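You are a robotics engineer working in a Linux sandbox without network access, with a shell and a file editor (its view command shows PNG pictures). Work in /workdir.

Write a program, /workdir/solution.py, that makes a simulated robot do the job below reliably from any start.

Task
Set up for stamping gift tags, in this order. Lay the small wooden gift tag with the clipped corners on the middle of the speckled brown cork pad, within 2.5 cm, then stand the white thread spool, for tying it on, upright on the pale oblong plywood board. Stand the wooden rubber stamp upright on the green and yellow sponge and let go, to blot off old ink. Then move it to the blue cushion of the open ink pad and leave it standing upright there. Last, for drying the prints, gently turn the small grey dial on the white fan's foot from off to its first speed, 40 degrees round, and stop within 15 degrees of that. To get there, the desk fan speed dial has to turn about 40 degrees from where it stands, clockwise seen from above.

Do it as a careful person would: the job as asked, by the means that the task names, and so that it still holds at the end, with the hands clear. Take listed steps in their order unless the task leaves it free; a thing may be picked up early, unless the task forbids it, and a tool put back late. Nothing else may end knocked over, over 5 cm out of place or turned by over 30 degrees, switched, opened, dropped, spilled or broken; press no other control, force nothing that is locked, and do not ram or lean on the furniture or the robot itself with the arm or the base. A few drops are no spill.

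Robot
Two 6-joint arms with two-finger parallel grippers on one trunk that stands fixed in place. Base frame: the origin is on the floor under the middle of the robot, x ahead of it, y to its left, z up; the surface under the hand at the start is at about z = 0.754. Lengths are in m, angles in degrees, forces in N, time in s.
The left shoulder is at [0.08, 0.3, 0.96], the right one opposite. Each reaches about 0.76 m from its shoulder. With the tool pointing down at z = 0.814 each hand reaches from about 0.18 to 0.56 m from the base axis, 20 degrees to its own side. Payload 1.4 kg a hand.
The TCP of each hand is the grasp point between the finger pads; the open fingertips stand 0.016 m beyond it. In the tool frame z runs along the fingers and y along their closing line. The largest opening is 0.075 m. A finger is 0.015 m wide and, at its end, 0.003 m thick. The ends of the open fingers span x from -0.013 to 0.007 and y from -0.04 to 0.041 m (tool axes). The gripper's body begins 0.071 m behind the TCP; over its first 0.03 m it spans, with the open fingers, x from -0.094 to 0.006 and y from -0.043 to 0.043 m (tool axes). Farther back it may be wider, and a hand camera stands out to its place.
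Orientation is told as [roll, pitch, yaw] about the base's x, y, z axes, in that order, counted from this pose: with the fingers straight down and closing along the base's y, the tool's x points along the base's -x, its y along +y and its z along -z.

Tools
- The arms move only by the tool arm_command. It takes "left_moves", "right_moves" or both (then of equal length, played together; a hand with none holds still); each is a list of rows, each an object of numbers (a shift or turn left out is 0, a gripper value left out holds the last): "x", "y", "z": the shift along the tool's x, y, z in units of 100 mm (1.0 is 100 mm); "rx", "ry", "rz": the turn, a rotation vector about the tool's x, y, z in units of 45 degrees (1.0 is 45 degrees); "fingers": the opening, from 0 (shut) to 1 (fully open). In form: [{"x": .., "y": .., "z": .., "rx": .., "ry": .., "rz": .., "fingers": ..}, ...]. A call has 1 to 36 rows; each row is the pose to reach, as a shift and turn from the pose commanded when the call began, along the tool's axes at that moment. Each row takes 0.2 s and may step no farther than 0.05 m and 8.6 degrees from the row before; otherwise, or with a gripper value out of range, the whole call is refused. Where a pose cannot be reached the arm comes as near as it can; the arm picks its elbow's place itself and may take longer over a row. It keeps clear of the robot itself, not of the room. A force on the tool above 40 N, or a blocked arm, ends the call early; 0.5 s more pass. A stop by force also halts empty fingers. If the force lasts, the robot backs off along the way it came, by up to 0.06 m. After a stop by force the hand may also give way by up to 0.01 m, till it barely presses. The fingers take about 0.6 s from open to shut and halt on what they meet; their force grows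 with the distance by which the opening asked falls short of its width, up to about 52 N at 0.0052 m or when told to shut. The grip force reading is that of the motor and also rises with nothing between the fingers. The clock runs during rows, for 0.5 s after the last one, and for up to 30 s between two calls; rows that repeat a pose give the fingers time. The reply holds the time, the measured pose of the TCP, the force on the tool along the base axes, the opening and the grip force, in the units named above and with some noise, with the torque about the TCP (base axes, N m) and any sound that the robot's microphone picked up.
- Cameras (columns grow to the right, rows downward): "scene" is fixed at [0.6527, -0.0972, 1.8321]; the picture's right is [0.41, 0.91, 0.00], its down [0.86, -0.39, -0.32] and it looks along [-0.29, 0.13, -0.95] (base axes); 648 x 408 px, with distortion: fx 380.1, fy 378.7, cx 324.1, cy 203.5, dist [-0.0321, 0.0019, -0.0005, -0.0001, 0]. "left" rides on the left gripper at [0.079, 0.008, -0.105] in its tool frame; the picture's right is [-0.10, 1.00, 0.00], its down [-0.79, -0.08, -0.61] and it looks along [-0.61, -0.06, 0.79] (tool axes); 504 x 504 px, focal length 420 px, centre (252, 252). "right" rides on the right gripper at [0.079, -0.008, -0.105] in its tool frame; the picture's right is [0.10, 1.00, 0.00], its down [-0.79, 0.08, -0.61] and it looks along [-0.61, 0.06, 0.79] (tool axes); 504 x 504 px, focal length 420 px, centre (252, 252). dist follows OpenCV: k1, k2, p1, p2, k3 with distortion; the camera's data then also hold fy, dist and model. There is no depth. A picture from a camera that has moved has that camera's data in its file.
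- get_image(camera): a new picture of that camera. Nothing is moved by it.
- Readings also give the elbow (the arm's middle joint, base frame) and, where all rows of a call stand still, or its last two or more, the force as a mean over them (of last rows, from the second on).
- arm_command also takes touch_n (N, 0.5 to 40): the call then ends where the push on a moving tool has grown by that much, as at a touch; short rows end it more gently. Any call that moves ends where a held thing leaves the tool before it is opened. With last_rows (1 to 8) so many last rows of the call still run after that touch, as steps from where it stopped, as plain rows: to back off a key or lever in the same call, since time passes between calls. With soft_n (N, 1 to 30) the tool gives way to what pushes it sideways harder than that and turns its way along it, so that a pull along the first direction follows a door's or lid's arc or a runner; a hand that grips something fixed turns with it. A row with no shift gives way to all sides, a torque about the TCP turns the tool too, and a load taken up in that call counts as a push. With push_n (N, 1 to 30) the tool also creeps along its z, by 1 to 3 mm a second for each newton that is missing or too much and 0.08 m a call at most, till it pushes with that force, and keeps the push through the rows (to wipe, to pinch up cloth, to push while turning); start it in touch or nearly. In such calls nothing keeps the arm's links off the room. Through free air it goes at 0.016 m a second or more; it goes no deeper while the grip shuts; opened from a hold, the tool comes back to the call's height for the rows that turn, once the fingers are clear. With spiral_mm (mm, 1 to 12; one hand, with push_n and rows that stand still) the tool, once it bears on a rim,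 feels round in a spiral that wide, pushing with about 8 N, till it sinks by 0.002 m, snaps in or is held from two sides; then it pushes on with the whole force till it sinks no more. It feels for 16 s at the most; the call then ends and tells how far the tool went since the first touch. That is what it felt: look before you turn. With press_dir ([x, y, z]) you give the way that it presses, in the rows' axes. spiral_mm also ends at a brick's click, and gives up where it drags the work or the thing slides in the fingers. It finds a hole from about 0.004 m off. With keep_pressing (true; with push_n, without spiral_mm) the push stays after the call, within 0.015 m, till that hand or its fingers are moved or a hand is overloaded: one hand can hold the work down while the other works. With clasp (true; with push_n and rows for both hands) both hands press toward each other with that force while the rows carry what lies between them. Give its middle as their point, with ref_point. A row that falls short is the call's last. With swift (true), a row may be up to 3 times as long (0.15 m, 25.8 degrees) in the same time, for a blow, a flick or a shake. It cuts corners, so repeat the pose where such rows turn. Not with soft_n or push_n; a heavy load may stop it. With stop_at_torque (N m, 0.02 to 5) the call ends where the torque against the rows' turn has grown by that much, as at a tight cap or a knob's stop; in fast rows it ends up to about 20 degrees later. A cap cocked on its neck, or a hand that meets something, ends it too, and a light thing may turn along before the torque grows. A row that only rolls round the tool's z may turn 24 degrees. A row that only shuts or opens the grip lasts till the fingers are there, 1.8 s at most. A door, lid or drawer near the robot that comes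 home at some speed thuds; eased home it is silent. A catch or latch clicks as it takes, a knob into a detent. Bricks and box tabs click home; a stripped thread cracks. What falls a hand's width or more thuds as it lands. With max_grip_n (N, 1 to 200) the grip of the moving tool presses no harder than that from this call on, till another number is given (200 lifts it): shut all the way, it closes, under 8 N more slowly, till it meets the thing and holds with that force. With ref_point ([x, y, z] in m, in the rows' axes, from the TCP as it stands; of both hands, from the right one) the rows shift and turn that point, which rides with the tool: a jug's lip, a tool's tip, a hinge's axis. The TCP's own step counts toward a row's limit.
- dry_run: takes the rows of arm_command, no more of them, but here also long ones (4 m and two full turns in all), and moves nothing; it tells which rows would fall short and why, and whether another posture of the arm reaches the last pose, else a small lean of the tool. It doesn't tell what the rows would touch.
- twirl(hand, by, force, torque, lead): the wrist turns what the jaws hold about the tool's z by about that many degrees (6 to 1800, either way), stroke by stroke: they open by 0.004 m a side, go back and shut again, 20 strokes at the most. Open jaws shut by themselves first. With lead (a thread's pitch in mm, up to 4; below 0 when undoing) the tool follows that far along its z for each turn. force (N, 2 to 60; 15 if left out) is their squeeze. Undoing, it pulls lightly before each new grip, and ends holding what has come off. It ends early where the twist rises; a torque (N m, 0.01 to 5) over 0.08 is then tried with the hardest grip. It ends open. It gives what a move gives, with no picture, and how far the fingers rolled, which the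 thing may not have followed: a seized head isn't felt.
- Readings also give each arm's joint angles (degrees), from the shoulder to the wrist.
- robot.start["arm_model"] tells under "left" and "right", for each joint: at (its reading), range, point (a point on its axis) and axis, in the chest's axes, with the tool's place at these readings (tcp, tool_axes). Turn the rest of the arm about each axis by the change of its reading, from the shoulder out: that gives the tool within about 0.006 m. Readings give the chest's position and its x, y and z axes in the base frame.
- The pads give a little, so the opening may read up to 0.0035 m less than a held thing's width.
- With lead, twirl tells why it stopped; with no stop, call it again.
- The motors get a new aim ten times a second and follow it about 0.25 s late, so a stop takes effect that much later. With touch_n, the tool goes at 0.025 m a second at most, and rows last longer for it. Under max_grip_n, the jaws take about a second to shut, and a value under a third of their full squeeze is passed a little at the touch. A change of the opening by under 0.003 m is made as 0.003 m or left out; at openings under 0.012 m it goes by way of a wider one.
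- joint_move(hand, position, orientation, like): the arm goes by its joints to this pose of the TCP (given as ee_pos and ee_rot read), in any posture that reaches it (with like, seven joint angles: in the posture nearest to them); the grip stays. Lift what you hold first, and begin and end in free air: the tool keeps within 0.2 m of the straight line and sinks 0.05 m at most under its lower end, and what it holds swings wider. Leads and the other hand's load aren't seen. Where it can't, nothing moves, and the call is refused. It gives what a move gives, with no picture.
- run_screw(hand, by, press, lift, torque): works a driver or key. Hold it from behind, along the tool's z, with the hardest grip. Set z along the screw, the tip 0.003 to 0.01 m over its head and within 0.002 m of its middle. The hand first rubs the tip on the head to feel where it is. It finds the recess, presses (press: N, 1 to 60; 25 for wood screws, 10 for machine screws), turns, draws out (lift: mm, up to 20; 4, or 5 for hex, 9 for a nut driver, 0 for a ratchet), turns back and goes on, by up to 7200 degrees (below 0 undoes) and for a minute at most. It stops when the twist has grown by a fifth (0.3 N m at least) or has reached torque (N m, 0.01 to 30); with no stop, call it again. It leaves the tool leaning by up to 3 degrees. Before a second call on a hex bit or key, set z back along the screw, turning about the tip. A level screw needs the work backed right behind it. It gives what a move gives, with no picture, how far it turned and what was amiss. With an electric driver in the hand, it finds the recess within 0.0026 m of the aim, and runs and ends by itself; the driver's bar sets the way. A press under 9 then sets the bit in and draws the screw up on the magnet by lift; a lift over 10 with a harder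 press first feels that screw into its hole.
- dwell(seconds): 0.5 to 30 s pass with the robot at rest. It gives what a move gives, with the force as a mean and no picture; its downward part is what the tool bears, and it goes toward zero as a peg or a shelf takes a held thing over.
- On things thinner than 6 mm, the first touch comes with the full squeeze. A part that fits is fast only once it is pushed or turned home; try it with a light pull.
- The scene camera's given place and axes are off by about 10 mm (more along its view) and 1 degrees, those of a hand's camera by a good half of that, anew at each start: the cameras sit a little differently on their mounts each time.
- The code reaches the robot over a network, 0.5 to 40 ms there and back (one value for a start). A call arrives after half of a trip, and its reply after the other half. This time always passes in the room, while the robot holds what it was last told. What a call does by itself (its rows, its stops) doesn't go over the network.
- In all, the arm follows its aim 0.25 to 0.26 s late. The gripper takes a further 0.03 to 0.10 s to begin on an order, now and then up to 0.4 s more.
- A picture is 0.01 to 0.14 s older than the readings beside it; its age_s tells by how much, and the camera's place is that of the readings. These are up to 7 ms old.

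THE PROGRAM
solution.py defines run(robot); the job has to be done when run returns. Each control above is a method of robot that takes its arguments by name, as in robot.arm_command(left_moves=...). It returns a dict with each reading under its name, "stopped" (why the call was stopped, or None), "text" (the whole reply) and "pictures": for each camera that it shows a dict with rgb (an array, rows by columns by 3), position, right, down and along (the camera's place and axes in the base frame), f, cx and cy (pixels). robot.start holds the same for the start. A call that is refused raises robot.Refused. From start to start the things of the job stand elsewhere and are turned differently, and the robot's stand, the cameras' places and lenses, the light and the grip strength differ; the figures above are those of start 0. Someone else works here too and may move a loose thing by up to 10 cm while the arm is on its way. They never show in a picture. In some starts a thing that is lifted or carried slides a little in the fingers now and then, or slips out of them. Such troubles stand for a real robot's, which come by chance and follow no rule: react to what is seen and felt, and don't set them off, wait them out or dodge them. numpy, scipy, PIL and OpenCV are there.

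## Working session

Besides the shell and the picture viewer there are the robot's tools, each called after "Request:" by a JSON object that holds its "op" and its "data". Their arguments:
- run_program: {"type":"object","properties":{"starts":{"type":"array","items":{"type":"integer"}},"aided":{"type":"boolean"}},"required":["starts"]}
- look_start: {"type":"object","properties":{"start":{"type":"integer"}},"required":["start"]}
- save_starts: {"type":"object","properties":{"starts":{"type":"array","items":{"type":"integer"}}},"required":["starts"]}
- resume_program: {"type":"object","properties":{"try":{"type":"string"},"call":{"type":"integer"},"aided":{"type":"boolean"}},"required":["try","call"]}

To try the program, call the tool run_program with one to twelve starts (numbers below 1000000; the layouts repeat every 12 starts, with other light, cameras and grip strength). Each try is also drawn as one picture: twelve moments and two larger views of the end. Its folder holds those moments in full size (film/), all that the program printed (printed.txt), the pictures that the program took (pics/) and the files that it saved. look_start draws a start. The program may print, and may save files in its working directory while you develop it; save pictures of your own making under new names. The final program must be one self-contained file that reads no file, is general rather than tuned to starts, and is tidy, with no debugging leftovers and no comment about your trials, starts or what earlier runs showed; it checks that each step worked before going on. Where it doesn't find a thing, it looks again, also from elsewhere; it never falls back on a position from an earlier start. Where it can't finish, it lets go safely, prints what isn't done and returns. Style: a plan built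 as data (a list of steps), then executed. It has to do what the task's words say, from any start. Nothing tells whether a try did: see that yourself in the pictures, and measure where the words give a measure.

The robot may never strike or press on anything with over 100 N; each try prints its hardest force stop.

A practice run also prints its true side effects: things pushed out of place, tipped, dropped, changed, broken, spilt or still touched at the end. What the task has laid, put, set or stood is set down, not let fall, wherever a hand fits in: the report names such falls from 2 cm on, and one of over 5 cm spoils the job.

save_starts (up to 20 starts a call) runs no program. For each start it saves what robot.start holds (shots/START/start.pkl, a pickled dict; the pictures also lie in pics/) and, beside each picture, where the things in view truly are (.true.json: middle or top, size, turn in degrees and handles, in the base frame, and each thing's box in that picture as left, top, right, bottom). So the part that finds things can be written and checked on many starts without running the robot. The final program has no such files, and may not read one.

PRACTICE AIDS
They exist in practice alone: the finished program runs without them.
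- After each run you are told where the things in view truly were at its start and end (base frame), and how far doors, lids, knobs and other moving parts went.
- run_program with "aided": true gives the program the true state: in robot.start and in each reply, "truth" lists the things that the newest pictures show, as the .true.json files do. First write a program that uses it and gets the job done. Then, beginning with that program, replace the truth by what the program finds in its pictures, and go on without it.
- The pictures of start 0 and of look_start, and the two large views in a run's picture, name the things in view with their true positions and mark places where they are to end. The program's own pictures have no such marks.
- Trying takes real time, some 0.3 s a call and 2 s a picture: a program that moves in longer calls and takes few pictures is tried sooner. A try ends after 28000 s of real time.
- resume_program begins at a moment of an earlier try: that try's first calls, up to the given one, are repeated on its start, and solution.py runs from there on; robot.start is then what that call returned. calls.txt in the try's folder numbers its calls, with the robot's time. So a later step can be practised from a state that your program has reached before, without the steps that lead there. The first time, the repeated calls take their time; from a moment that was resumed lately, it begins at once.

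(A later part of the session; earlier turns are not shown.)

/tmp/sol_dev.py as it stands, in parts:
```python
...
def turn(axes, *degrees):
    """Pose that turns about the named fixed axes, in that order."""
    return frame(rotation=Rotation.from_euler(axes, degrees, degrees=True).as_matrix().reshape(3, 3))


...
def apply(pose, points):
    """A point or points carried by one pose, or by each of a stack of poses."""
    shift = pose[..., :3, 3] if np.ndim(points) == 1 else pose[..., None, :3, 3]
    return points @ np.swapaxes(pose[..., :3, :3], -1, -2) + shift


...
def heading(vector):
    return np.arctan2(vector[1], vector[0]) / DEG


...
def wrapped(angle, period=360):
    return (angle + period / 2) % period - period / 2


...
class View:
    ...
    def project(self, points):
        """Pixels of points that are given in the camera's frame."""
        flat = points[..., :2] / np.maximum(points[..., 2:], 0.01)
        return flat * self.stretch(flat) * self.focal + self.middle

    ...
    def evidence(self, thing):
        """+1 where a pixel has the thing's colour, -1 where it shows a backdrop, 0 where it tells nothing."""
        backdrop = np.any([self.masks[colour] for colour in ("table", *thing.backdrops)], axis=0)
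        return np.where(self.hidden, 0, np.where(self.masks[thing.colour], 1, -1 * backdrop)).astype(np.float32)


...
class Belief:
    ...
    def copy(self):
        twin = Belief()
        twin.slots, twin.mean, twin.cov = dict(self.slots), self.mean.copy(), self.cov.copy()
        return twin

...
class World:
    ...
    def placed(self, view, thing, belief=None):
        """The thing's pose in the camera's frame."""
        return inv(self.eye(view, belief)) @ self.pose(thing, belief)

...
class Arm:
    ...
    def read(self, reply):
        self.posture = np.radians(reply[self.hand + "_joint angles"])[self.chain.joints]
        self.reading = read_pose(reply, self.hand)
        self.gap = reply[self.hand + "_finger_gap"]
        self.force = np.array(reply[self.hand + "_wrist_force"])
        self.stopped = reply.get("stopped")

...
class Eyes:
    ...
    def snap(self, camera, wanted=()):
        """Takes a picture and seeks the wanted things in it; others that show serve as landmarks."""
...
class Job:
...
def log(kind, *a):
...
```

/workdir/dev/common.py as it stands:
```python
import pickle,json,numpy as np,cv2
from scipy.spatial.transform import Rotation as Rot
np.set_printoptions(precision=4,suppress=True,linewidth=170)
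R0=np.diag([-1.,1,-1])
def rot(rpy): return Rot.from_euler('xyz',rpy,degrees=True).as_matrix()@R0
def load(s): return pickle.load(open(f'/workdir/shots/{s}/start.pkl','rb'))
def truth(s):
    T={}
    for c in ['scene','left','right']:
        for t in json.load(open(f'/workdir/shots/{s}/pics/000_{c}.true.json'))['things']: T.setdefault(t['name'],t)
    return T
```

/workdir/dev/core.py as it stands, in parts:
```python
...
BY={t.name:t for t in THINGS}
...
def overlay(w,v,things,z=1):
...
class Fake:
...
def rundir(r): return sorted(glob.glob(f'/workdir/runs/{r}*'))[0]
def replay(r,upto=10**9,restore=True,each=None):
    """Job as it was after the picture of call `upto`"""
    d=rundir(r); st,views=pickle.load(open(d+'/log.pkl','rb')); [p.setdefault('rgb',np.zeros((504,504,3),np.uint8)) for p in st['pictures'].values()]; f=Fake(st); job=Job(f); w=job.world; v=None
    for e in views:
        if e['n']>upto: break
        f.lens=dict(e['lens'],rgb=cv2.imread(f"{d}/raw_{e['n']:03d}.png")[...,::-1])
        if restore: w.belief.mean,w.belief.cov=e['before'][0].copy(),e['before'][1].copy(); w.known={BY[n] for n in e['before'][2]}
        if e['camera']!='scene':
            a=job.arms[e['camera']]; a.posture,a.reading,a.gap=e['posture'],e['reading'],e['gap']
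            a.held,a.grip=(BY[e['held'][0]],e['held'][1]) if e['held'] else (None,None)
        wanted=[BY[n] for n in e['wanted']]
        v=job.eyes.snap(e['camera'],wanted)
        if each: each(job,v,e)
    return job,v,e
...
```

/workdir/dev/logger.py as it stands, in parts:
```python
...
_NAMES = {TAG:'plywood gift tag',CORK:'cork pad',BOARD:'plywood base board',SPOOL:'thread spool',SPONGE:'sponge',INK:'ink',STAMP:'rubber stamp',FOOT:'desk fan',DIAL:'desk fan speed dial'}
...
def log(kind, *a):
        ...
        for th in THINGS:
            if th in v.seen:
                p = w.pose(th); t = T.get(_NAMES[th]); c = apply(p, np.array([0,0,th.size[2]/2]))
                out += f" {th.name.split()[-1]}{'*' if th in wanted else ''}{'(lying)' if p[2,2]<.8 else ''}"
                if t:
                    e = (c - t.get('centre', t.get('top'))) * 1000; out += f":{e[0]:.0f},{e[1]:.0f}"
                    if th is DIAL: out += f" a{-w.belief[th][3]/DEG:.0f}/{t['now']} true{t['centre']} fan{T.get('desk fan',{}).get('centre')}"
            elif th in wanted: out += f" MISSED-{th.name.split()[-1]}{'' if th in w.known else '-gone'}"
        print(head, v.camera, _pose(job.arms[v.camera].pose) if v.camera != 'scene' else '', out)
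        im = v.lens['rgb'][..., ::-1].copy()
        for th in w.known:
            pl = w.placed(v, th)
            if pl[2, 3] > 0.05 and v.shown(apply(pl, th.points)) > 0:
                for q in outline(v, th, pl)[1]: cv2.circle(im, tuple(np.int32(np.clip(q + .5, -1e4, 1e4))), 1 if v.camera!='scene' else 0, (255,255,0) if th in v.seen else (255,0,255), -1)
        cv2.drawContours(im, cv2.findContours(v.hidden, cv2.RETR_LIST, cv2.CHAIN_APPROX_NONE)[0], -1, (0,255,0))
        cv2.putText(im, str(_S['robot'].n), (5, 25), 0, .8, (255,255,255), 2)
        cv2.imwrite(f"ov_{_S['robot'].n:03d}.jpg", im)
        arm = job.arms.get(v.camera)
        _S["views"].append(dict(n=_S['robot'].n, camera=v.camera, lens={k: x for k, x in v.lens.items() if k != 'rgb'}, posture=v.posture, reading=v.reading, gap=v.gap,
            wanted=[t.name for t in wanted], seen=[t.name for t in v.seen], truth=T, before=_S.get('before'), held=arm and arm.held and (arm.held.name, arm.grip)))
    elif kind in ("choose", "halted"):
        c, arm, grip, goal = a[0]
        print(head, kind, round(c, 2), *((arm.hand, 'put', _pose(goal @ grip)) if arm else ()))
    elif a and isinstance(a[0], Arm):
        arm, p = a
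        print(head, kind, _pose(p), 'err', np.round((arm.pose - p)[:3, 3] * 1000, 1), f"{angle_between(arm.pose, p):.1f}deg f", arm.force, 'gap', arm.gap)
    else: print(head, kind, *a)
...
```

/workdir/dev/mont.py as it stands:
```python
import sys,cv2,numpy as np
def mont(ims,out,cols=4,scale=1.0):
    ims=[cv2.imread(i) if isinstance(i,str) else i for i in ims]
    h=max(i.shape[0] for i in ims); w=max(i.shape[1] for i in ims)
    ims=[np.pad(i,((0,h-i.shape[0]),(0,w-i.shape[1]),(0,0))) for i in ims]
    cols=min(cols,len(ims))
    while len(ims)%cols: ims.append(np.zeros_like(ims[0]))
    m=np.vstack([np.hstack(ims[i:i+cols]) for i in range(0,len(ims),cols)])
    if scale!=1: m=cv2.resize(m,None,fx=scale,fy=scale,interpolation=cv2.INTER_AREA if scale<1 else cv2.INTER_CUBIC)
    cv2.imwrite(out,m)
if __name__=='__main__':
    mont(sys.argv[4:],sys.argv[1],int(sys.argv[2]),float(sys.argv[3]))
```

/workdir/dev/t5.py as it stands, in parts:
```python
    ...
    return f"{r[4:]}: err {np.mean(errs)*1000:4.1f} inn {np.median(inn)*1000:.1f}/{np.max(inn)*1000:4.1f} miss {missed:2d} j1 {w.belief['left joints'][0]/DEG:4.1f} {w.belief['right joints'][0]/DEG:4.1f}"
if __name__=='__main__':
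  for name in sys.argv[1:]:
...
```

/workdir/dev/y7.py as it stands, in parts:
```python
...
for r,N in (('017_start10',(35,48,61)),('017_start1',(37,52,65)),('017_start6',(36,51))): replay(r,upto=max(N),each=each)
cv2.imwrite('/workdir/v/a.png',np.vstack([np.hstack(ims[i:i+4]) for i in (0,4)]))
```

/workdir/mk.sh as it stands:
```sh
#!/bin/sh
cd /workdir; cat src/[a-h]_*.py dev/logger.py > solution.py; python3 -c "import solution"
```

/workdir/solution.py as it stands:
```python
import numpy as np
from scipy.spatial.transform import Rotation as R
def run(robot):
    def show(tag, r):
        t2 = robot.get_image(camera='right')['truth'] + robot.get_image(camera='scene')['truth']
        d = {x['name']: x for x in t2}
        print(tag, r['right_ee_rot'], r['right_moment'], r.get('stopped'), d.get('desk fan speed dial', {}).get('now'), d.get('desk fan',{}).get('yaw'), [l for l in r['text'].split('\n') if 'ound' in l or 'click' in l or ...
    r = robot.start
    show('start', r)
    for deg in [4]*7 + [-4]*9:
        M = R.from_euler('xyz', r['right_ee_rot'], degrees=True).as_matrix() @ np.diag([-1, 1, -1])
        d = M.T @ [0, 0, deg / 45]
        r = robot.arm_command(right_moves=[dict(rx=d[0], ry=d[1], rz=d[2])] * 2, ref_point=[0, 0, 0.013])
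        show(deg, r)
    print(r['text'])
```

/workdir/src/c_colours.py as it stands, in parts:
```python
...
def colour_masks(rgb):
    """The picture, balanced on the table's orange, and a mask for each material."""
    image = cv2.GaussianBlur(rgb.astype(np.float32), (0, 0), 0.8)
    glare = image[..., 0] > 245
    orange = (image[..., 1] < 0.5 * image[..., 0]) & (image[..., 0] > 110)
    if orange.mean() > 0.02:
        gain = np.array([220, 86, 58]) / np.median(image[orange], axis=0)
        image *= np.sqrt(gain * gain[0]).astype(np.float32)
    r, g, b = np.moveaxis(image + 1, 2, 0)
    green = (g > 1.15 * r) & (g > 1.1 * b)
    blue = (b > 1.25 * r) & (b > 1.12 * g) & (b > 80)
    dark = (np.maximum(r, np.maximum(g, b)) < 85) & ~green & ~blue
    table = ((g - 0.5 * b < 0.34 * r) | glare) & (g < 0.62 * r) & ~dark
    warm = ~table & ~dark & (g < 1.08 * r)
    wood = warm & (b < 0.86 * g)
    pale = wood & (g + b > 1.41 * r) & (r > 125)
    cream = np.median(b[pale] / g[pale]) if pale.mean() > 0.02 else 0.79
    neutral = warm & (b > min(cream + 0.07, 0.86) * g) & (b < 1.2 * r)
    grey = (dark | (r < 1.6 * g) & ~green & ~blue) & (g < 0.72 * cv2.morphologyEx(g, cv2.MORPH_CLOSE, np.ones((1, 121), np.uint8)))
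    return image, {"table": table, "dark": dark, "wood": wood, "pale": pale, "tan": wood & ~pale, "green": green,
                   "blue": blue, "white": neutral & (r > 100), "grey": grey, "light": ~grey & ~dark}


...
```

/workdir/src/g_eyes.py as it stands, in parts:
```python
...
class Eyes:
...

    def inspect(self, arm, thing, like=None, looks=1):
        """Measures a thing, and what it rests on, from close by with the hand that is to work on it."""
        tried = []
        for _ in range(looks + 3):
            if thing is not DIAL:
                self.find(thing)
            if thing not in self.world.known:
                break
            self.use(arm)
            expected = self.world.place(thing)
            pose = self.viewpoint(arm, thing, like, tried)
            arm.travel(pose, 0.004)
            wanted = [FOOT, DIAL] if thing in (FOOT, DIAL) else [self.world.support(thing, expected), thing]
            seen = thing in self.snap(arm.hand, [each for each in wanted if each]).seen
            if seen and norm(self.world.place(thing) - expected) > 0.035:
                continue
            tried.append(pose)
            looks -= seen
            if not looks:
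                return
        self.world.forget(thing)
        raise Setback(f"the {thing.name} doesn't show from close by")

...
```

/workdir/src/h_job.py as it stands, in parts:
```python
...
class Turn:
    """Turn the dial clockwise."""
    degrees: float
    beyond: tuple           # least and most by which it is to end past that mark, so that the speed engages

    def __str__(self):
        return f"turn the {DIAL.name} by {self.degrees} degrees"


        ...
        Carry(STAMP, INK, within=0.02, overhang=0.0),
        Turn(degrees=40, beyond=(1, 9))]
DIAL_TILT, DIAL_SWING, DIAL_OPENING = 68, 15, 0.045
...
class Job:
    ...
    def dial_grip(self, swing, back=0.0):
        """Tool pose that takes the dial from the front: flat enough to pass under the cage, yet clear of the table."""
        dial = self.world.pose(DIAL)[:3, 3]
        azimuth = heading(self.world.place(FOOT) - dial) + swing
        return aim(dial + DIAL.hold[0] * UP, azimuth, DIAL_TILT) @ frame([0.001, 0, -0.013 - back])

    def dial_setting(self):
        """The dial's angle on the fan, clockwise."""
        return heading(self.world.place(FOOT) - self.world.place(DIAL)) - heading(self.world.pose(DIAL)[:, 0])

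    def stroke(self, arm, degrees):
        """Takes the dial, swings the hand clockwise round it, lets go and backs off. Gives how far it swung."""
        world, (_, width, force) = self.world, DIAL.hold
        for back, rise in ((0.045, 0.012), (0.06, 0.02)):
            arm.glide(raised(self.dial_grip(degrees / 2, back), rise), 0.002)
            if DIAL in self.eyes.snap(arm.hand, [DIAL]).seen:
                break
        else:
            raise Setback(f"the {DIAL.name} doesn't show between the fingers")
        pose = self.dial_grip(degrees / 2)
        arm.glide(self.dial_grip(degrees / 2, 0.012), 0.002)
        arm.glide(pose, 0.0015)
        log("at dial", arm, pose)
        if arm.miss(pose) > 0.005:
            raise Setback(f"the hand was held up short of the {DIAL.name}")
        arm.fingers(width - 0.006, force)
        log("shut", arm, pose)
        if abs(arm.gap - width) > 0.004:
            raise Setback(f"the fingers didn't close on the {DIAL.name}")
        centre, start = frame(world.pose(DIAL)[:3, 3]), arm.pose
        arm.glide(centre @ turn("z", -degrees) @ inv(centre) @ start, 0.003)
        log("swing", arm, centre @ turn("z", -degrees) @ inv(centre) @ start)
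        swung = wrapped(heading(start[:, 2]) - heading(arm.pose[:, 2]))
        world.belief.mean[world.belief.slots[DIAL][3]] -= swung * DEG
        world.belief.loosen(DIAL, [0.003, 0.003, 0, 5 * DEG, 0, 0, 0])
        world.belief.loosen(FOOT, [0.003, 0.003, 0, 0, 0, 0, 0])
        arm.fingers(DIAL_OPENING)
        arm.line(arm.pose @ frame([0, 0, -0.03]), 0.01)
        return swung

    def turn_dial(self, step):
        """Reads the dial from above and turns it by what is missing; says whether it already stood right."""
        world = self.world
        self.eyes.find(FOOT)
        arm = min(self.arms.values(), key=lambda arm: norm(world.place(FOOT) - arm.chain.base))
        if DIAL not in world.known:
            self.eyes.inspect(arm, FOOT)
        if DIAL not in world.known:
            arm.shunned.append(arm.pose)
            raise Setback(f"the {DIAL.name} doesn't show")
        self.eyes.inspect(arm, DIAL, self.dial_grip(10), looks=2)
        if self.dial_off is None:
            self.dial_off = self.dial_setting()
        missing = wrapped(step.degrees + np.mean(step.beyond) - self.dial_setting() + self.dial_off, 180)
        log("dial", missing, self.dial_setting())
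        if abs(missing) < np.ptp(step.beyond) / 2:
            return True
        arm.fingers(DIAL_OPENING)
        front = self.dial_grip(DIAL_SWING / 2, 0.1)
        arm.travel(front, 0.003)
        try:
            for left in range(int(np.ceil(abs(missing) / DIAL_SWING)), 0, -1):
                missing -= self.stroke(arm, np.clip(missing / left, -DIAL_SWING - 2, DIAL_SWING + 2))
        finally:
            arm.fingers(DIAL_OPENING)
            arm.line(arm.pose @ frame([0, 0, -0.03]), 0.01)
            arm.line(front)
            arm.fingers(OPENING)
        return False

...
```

Request:
{"op": "resume_program", "data": {"try": "020_start14", "call": 232, "aided": true}}

```text
start 14: the program ran to its end; ended at 386 s after 50 calls; force stops 0; side effects: fan dial is still touched; picture: runs/021_start14/film.png
truly, at the start (base frame, m): plywood gift tag middle [0.454, 0.093, 0.762], turned -90.0 degrees; cork pad middle [0.413, 0.2, 0.769], turned 67.0 degrees; thread spool middle [0.264, 0.178, 0.781], turned 34.0 degrees; plywood base board middle [0.584, 0.312, 0.764], turned -16.0 degrees; rubber stamp middle [0.409, -0.193, 0.799], turned 100.0 degrees; sponge middle [0.276, 0.05, 0.776]; ink top [0.625, 0.116, 0.774], turned -3.0 degrees; desk fan speed dial middle [0.665, -0.18, 0.807], turned to 0.0 degrees (shut 0.0, open 120.0); ice-cream stick middle [0.519, 0.455, 0.806], turned -65.0 degrees; rough wood block middle [0.512, 0.478, 0.782], turned -77.0 degrees; hot glue gun middle [0.515, -0.054, 0.81], turned 142.0 degrees; ink pad middle [0.627, 0.152, 0.768], turned -3.0 degrees; desk fan vanes middle [0.693, -0.18, 1.025], turned to 0.0 degrees (shut 0.0, open 180.0); desk fan middle [0.735, -0.18, 0.959], turned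 -90.0 degrees; marker pen middle [0.745, 0.29, 0.769], turned -104.0 degrees; art brush middle [0.68, -0.56, 0.865], turned -80.0 degrees
truly, at the end (base frame, m): plywood gift tag middle [0.416, 0.198, 0.78], turned -112.0 degrees; cork pad middle [0.414, 0.2, 0.769], turned 67.0 degrees; thread spool middle [0.585, 0.312, 0.79], turned -53.0 degrees; plywood base board middle [0.584, 0.312, 0.764], turned -16.0 degrees; rubber stamp middle [0.624, 0.113, 0.813], turned 177.0 degrees; sponge middle [0.275, 0.051, 0.776]; desk fan speed dial middle [0.665, -0.18, 0.807], turned to 67.8 degrees (shut 0.0, open 120.0); desk fan middle [0.735, -0.18, 0.959], turned -90.0 degrees; hot glue gun middle [0.515, -0.054, 0.81], turned 142.0 degrees; desk fan vanes middle [0.693, -0.18, 1.025], turned to 194960.6 degrees (shut 0.0, open 180.0); desk fan cord middle [0.885, -0.09, 0.772]; glue gun cord middle [0.787, 0.062, 0.776]; rough wood block middle [0.512, 0.478, 0.782], turned -77.0 degrees; ice-cream stick middle [0.519, 0.455, 0.806], turned -65.0 degrees; ink pad middle [0.628, 0.152, 0.768], turned -3.0 degrees; desk fan plug middle [0.988, -0.06, 0.86], turned -90.0 degrees
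truly, parts that move: desk fan speed dial turns from 0 (shut) to 120 (open) degrees: 0 at the start, 0 to 67.8 on the way, 67.8 at the end; desk fan vanes turns from 0 (shut) to 180 (open) degrees: 0 at the start, 0 to 194961 on the way, 194961 at the end
start [-1.0, -71.1, -2.6] [-0.01, 0.07, 0.01] None 60.0 -90.0 []
4 [-1.4, -71.2, 1.0] [0.05, -0.07, -0.08] None 57.1 -90.0 []
4 [-2.2, -71.1, 5.9] [-0.1, 0.12, -0.14] None 52.9 -90.0 []
4 [-3.0, -70.9, 10.9] [-0.12, 0.02, -0.11] None 48.6 -90.0 []
4 [-3.8, -71.0, 16.4] [-0.23, 0.05, -0.07] None 43.8 -90.0 []
4 [-4.6, -71.1, 21.0] [-0.16, -0.07, -0.11] None 40.0 -90.0 []
4 [-5.0, -71.4, 25.6] [-0.22, -0.13, -0.1] None 35.8 -90.0 []
4 [-5.1, -71.3, 29.5] [-0.22, -0.19, -0.08] None 31.9 -90.0 []
-4 [-4.7, -71.4, 27.1] [-0.34, 0.03, 0.07] None 33.8 -90.0 []
-4 [-3.7, -71.2, 21.7] [-0.21, 0.13, 0.06] None 38.4 -90.0 []
-4 [-2.8, -71.1, 16.8] [-0.13, 0.07, 0.08] None 42.4 -90.0 []
-4 [-2.0, -71.0, 11.2] [0.01, 0.19, 0.08] None 47.2 -90.0 []
-4 [-1.2, -71.2, 6.4] [-0.09, 0.07, 0.03] None 51.3 -90.0 []
-4 [-0.7, -71.3, 1.9] [0.14, -0.04, 0.07] None 55.3 -90.0 []
-4 [0.0, -71.1, -2.5] [0.11, -0.08, 0.09] None 59.1 -90.0 ['heard: click']
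-4 [0.7, -71.1, -7.4] [0.19, -0.08, 0.09] None 63.4 -90.0 []
-4 [1.1, -70.8, -12.2] [0.32, -0.1, 0.1] None 67.8 -90.0 []
time: 386.1
left_ee_pos: [0.2546, 0.5536, 0.9496]
left_ee_rot: [-2.3, -1.5, 49.8]
left_wrist_force: [1.0, 0.5, 0.7]
left_moment: [0.01, 0.01, 0.02]
left_finger_gap: 0.0746
left_grip_force: 0.0
left_joint angles: [-53.3, 19.1, 0.0, 88.9, 70.7, 87.6, -3.5]
left_elbow: [0.124, 0.385, 1.209]
right_ee_pos: [0.6553, -0.1764, 0.8231]
right_ee_rot: [1.1, -70.8, -12.2]
right_wrist_force: [-7.1, -2.5, 1.7]
right_moment: [0.32, -0.1, 0.1]
right_finger_gap: 0.0304
right_grip_force: 28.1
right_joint angles: [18.3, 52.3, 0.0, 95.3, -35.9, 117.6, 10.9]
right_elbow: [0.2768, -0.2279, 1.121]
right joints allow a turn about the tool's z of: [100.0, -130.0]
chest position: [-0.0001, -0.0, 0.96]
chest axes: [[1.0, 0.0, 0.0], [0.0, 1.0, 0.0], [0.0, 0.0, 1.0]]
```

```bash
cd /workdir && cp /tmp/sol_dev.py solution.py && cd dev && cat > s2.py <<'EOF'
from core import *
import os
def one(r,n):
    d=rundir(r); st,views=pickle.load(open(d+'/log.pkl','rb'))
    f=Fake(st); job=Job(f); w=job.world
    e=[e for e in views if e['n']==n][0]
    f.lens=dict(e['lens'],rgb=cv2.imread(f"{d}/raw_{e['n']:03d}.png")[...,::-1])
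    w.belief.mean,w.belief.cov=e['before'][0].copy(),e['before'][1].copy(); w.known={BY[n] for n in e['before'][2]}
    if e['camera']!='scene':
        a=job.arms[e['camera']]; a.posture,a.reading,a.gap=e['posture'],e['reading'],e['gap']
        a.held,a.grip=(BY[e['held'][0]],e['held'][1]) if e['held'] else (None,None)
    v=job.eyes.snap(e['camera'],[BY[n] for n in e['wanted']])
    return job,v,e
def crop(job,v,th,half=60,z=4):
    w=job.world; c=np.int32(v.project(apply(w.placed(v,th),th.middle)))
    im=overlay(w,v,[th],z); raw=cv2.resize(v.lens['rgb'][...,::-1],None,fx=z,fy=z,interpolation=cv2.INTER_CUBIC)
    ev=cv2.cvtColor(cv2.resize(np.uint8(127+127*v.evidence(th)),None,fx=z,fy=z,interpolation=0),cv2.COLOR_GRAY2BGR)
    def cut(i): 
        i=cv2.copyMakeBorder(i,*[half*z]*4,cv2.BORDER_CONSTANT); return i[c[1]*z:(c[1]+2*half)*z,c[0]*z:(c[0]+2*half)*z]
    return cut(im),cut(ev)
if __name__=='__main__':
    th=globals()[sys.argv[1]]; half=int(sys.argv[2]); z=int(sys.argv[3]); cols=[]
    for a in sys.argv[4:]:
        r,n=a.split(':'); job,v,e=one(r,int(n)); print(a,[t.name for t in v.seen],job.world.belief[th].round(3))
        cols.append(np.vstack(crop(job,v,th,half,z)))
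    cv2.imwrite('/workdir/v/a.png',np.hstack(cols))
EOF
python3 s2.py DIAL 48 3 020_start14:148 020_start14:151 020_start14:196 020_start14:199 020_start14:219
```

```text
020_start14:148 ["fan's foot", 'speed dial'] [ 0.664 -0.188  0.035 -0.098 -0.001  0.    -0.   ]
020_start14:151 ["fan's foot", 'speed dial'] [ 0.664 -0.187  0.035 -0.068 -0.004 -0.001  0.   ]
020_start14:196 ["fan's foot", 'speed dial'] [ 0.66  -0.187  0.036 -0.784 -0.001 -0.     0.   ]
020_start14:199 ["fan's foot"] [ 0.662 -0.186  0.036 -0.79  -0.001 -0.001  0.   ]
020_start14:219 ["fan's foot", 'speed dial'] [ 0.663 -0.188  0.035  2.21  -0.002 -0.002 -0.   ]
```

View /workdir/v/a.png

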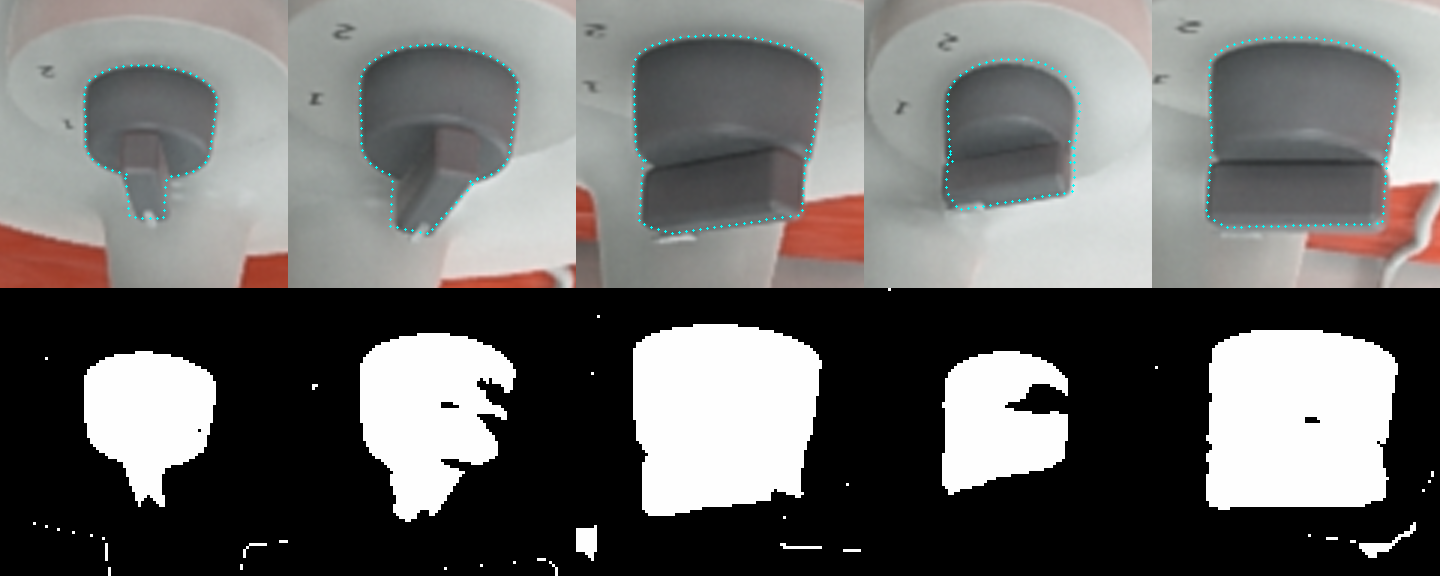

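```bash
cd /workdir && awk '/ink cushion\.$/{f=1} f' runs/020_start12/trace.txt | sed 's/ true\[.*//' | grep -v "shut\|at dial" | cut -c1-200; echo; awk '/plywood board\.$/{f=1} f' runs/020_start13/trace.txt | sed 's/ true\[.*//' | cut -c1-200 | head -32; head -9 runs/020_start13/trace.txt | cut -c1-200
```

```text
Done: put the rubber stamp on the ink cushion.
[152 36s] right (0.520,-0.156,0.907 az-11 t40)  foot*:6,-11 dial*:6,-9 a6/0.0
[155 36s] right (0.570,-0.210,0.894 az10 t40)  foot*:5,-11 dial*:6,-10 a3/0.0
[157 37s] right (0.551,-0.152,0.941 az-19 t30)  foot*:4,-11 dial*:5,-10 a4/0.0
[157 37s] dial 45.0 2.6372688477451542
[163 38s] right (0.614,-0.196,0.835 az7 t67)  dial*:5,-10 a3/0.0
[167 38s] swing (0.658,-0.188,0.812 az-8 t68) err [-0.7 -0.5  0.9] 0.7deg f [-5.3 -1.5  2.6] gap 0.03
[172 38s] right (0.615,-0.197,0.841 az7 t68)  dial*:2,-11 a15/14.3
[180 38s] swing (0.655,-0.189,0.812 az-8 t68) err [-0.6 -0.1  0.3] 0.4deg f [-7.7 -2.3  2.9] gap 0.0302
[185 38s] right (0.613,-0.197,0.842 az7 t68)  dial*:1,-11 a30/29.3
[190 38s] swing (0.653,-0.188,0.812 az-8 t68) err [-0.9 -0.3  0.3] 0.4deg f [-7.4 -2.2  2.5] gap 0.0302
[198 39s] right (0.562,-0.212,0.893 az10 t40)  foot*:4,-11 dial*:4,-10 a46/43.4
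[201 40s] right (0.547,-0.149,0.944 az-20 t30)  foot*:3,-11 dial*:4,-10 a44/43.4
[201 40s] dial 4.073412825872637 43.56385602187252
[207 40s] right (0.613,-0.192,0.838 az1 t67)  dial*:3,-9 a44/43.4
[212 40s] swing (0.656,-0.190,0.814 az-3 t68) err [-0.5  0.4  0.1] 1.0deg f [-3.8 -1.6  1.1] gap 0.0302
[221 41s] right (0.589,-0.204,0.863 az10 t50)  foot*:4,-11 dial*:3,-10 a49/46.8
[224 42s] right (0.542,-0.171,0.940 az-10 t30)  foot*:4,-11 dial*:4,-10 a49/46.9
[224 42s] dial -0.7037673011003704 48.34103614884552
Done: turn the speed dial by 40 degrees.
[226 43s] scene   sponge*:5,0 cushion*:10,-4 board*:13,-2 pad*:10,2 tag*:10,1 MISSED-spool stamp*:10,-4
[226 43s] holds put the gift tag on the cork pad [-0.0053  0.0002  0.0177] 0.9999959599088725 0.01031039428269253
[226 43s] holds put the rubber stamp on the ink cushion [ 0.     -0.0004  0.0148] 0.9996589004785683 -0.012579706530394412
[226 44s] choose 0.17 left put (0.647,0.369,0.795 az24 t30)
[231 44s] left (0.620,0.373,0.846 az-3 t30)  board*:13,-3 spool*:15,-4
[231 44s] holds put the thread spool on the plywood board [ 0.001  -0.0027  0.0078] 0.9999185455134656 -0.022590884889021532
Done: put the thread spool on the plywood board.

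Done: put the thread spool on the plywood board.
[87 22s] choose 0.52 left put (0.315,-0.085,0.853 az-55 t10)
[90 23s] left (0.311,-0.079,0.863 az-57 t10)  sponge*:-1,-6
[93 24s] left (0.474,0.434,0.927 az-4 t10)  MISSED-stamp
[96 24s] left (0.522,0.415,0.866 az-84 t-10)  MISSED-stamp
[99 26s] left (0.465,0.472,0.912 az-34 t19)  board:11,-11 MISSED-stamp
[102 26s] left (0.479,0.410,0.928 az26 t10)  MISSED-stamp
Setback: the rubber stamp doesn't show from close by.
[104 30s] scene   sponge*:-2,-8 cushion*:8,-14 board*:10,-14 pad*:7,-9 tag*:7,-9 spool*:10,-14 stamp*:-4,-11 foot
[104 33s] choose 3.58 right put (0.319,-0.093,0.854 az145 t-10)
[108 33s] right (0.307,-0.085,0.864 az139 t-11)  sponge*:-6,-8
[110 34s] right (0.398,-0.285,0.933 az94 t-10)  stamp*:-15,-16
[110 34s] holds put the rubber stamp on the sponge [-0.2107 -0.0212  0.0021] 0.9999653596655779 0.19284893248848434
[110 37s] choose 2.24 right put (0.307,-0.090,0.855 az-5 t-15)
[113 37s] right (0.386,-0.292,0.856 az117 t-15)  stamp*:-16,-14
[114 37s] take (0.386,-0.289,0.822 az117 t-15) err [-0.3 -1.2  0.3] 0.3deg f [ 0.4 -0.2  1.9] gap 0.075
[117 37s] right (0.380,-0.292,0.848 az118 t-15)  MISSED-sponge
[117 38s] glance 1.0 0.68
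[120 38s] right (0.325,-0.088,0.891 az-5 t-15)  sponge*:-8,-8
[123 38s] right (0.304,-0.090,0.889 az-5 t-15)  MISSED-sponge
[126 39s] touch [12.   5.2] [-3.4 -1.5 -1.1]
[127 39s] touch [5.2 2.4] [-1.1 -0.7  0.5]
[128 39s] touch [2.4 0.2] [-0.4  0.6  1.3]
[129 39s] touch [ 0.2 -4.2] [-1.7 -0.9  1.3]
[130 39s] touch [-4.2 -5.7] [0.8 0.3 2.8]
[131 39s] touch [-5.7 -6.6] [0.5 0.  4.2]
[131 39s] put (0.305,-0.090,0.854 az-5 t-15) err [-2.5 -2.4 -6.6] 0.9deg f [0.5 0.  4.2] gap 0.0296
[136 39s] right (0.299,-0.092,0.930 az0 t-0)  MISSED-sponge stamp*:-6,-6
[136 39s] holds put the rubber stamp on the sponge [-0.0047  0.001   0.0349] 0.9991253985699589 -0.012293530429986044
Done: put the rubber stamp on the sponge.
[136 41s] choose 0.55 left put (0.642,0.138,0.832 az21 t40)
[140 41s] left (0.514,0.106,0.911 az14 t30)  cushion*:6,-19 spool:9,-19
[3 7s] scene   sponge*:-5,-8 cushion*:-4,-11 board*:-4,-13 pad*:-2,-9 tag*:-4,-10 spool*:-2,-7 stamp*:108,697
[5 7s] right (0.258,-0.165,0.949 az34 t-4)  sponge:-7,3 MISSED-foot-gone
[7 8s] right (0.271,-0.065,0.948 az49 t13)  board:-18,-9 pad:-17,-5 tag:-19,-6 MISSED-foot-gone
[9 8s] right (0.340,-0.075,0.951 az40 t37)  cushion:-20,-2 board:-20,-3 pad:-19,1 tag:-20,-0 MISSED-foot-gone
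[11 9s] right (0.416,-0.250,0.950 az8 t39)  foot*:-15,-3
[14 9s] left (0.306,0.235,0.952 az-16 t2)  cushion:-14,-2
[16 9s] left (0.253,0.043,0.952 az-52 t14)  sponge:-12,-2
[18 10s] left (0.388,0.234,0.949 az-13 t16)  cushion:-4,-9 board:-2,-10
[20 10s] left (0.417,0.268,0.951 az-5 t38)  cushion:-1,-9 board:1,-11
```

```bash
cd /workdir/dev && cat > s3.py <<'EOF'
# dial angle from single views with a flat prior, for several mask thresholds
from core import *
import os,core
src=open('/workdir/src/c_colours.py').read()
res={}
for thr in sys.argv[1:]:
    exec(src.replace('g < 0.72 * cv2',f'g < {thr} * cv2'),core.__dict__)
    errs=[]
    for d in sorted(glob.glob('/workdir/runs/018_*')+glob.glob('/workdir/runs/020_*')):
        st,views=pickle.load(open(d+'/log.pkl','rb'))
        f=Fake(st); job=core.Job(f); w=job.world; out=[]
        for e in views:
            if "fan's foot" not in e['wanted'] or 'speed dial' not in e['wanted'] or e['n']>270: continue
            f.lens=dict(e['lens'],rgb=cv2.imread(f"{d}/raw_{e['n']:03d}.png")[...,::-1])
            w.belief.mean,w.belief.cov=e['before'][0].copy(),e['before'][1].copy(); w.known={BY[n] for n in e['before'][2]}-{DIAL}
            a=job.arms[e['camera']]; a.posture,a.reading,a.gap=e['posture'],e['reading'],e['gap']; a.held=None
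            v=job.eyes.snap(e['camera'],[FOOT,DIAL])
            t=e['truth'].get('desk fan speed dial')
            err=wrapped(-w.belief[DIAL][3]/DEG-t['now'],180) if DIAL in v.seen and t else np.nan
            out.append(f"{t['now'] if t else 0:.0f}:{err:+.0f}"); errs.append(err)
        print(d[-11:],*out)
    errs=np.array(errs); print(thr,'missed',np.isnan(errs).sum(),'of',len(errs),'rms',np.sqrt(np.nanmean(errs**2)).round(2),'max',np.nanmax(np.abs(errs)).round(1))
EOF
python3 s3.py 0.72 0.78 0.83
```

```text
018_start10 0:-1 0:-1 0:+0 43:-0 43:-1
/018_start3 0:-2 0:+1 0:+1 45:+7 45:+0
/018_start6 0:+3 0:+2 0:+2 44:+2 44:-0
/018_start7 0:+3 0:+0 0:+2 44:+3 44:-1
020_start11 0:+1 0:-0 0:-1 44:-0 44:-16
020_start12 0:+6 0:+1 0:+4 43:+3 43:-0 47:+2 47:-1
020_start13 0:+5 0:+3 0:+3 44:+5 44:+1
020_start14 0:+6 0:+1 0:+4 44:+2 44:-10 60:-9 60:+1 60:+6 60:+0 60:+3 60:+0
/020_start8 0:-0 0:-1 0:-1 44:+0 44:-5
/020_start9 0:-1 0:-1 0:-1 44:-1 44:-9
0.72 missed 0 of 58 rms 3.89 max 15.9
018_start10 0:-1 0:-2 0:-0 43:-0 43:-1
/018_start3 0:+0 0:+1 0:-5 45:+6 45:+0
/018_start6 0:+3 0:+2 0:+2 44:+2 44:+3
/018_start7 0:+1 0:+1 0:-2 44:+4 44:-2
020_start11 0:-0 0:+0 0:-1 44:-0 44:+4
020_start12 0:+2 0:+1 0:-0 43:+7 43:-1 47:+2 47:-2
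020_start13 0:+3 0:+3 0:+1 44:+9 44:+1
020_start14 0:+2 0:+1 0:-1 44:+1 44:-8 60:-6 60:+1 60:+13 60:+0 60:+3 60:+0
/020_start8 0:-1 0:-1 0:-1 44:+0 44:+3
/020_start9 0:-1 0:+3 0:-2 44:-0 44:-2
0.78 missed 0 of 58 rms 3.28 max 13.5
018_start10 0:-16 0:-2 0:-3 43:-0 43:-2
/018_start3 0:+0 0:+1 0:-13 45:+6 45:-1
/018_start6 0:+2 0:+3 0:+1 44:+2 44:+2
/018_start7 0:-0 0:+16 0:-9 44:+5 44:-3
020_start11 0:-1 0:+9 0:-4 44:-1 44:+2
020_start12 0:+0 0:+14 0:-11 43:+7 43:-3 47:+2 47:-2
020_start13 0:+2 0:+3 0:-8 44:+8 44:-0
020_start14 0:+1 0:+7 0:-12 44:+0 44:+2 60:+0 60:+1 60:+12 60:+2 60:+3 60:-0
/020_start8 0:-2 0:+16 0:-1 44:+7 44:+9
/020_start9 0:-2 0:+20 0:-5 44:+7 44:-2
0.83 missed 0 of 58 rms 6.9 max 20.3
```

```bash
cd /workdir && cat > dev/sub.py <<'EOF'
def sub(f,a,b):
    f='/workdir/'+f; s=open(f).read(); assert s.count(a)==1,(f,a,s.count(a)); open(f,'w').write(s.replace(a,b))
EOF
cd dev && python3 - <<'EOF'
from sub import sub
sub('src/c_colours.py','''    grey = (dark | (r < 1.6 * g) & ~green & ~blue) & (g < 0.72 * cv2.morphologyEx(g, cv2.MORPH_CLOSE, np.ones((1, 121), np.uint8)))
''','''    surround = cv2.morphologyEx(g, cv2.MORPH_CLOSE, np.ones((1, 121), np.uint8))
    grey = (dark | (r < 1.6 * g) & ~green & ~blue) & (g < 0.76 * surround)
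''')
sub('src/h_job.py','''    beyond: tuple           # least and most by which it is to end past that mark, so that the speed engages
''','''    beyond: float           # how far past that mark to aim, so that the speed surely engages
    within: float           # how far from that aim it may be seen to stand
''')
sub('src/h_job.py','Turn(degrees=40, beyond=(1, 9))','Turn(degrees=40, beyond=4, within=7)')
sub('src/h_job.py','[0.003, 0.003, 0, 5 * DEG, 0, 0, 0]','[0.003, 0.003, 0, 2.5 * DEG, 0, 0, 0]')
sub('src/h_job.py','''        self.eyes.inspect(arm, DIAL, self.dial_grip(10), looks=2)
        if self.dial_off is None:
            self.dial_off = self.dial_setting()
        missing = wrapped(step.degrees + np.mean(step.beyond) - self.dial_setting() + self.dial_off, 180)
        log("dial", missing, self.dial_setting())
        if abs(missing) < np.ptp(step.beyond) / 2:
            return True
''','''        along_bar = self.dial_grip(-wrapped(self.dial_setting(), 180))
        self.eyes.inspect(arm, DIAL, along_bar, looks=3, enough=lambda: abs(self.dial_lack(step)) < step.within)
        if self.dial_off is None:
            self.dial_off = self.dial_setting()
        missing = self.dial_lack(step)
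        log("dial", missing, self.dial_setting())
        if abs(missing) < step.within:
            return True
''')
sub('src/h_job.py','''    def stroke(self''','''    def dial_lack(self, step):
        """Degrees that the dial has yet to turn."""
        turned = 0 if self.dial_off is None else self.dial_setting() - self.dial_off
        return wrapped(step.degrees + step.beyond - turned, 180)

    def stroke(self''')
sub('src/g_eyes.py','like=None, looks=1):','like=None, looks=1, enough=lambda: False):')
sub('src/g_eyes.py','''            if not looks:
''','''            if not looks or seen and enough():
''')
sub('dev/logger.py','''        print(head, v.camera,''','''        arm = job.arms.get(v.camera)
        if arm and arm.held and _NAMES[arm.held] in T:
            t = T[_NAMES[arm.held]]; p = arm.pose @ inv(arm.grip); e = (np.array(t['centre']) - apply(p, np.array([0,0,arm.held.size[2]/2]))) * 1000
            out += f" HELD true-pred {e.round(0)} tilt {t.get('tilt')} yaw {wrapped(t.get('yaw',0)-heading(p[:,0]),180):.0f}"
        print(head, v.camera,''')
EOF
cd .. && sh mk.sh
```

```text
(no output)
```

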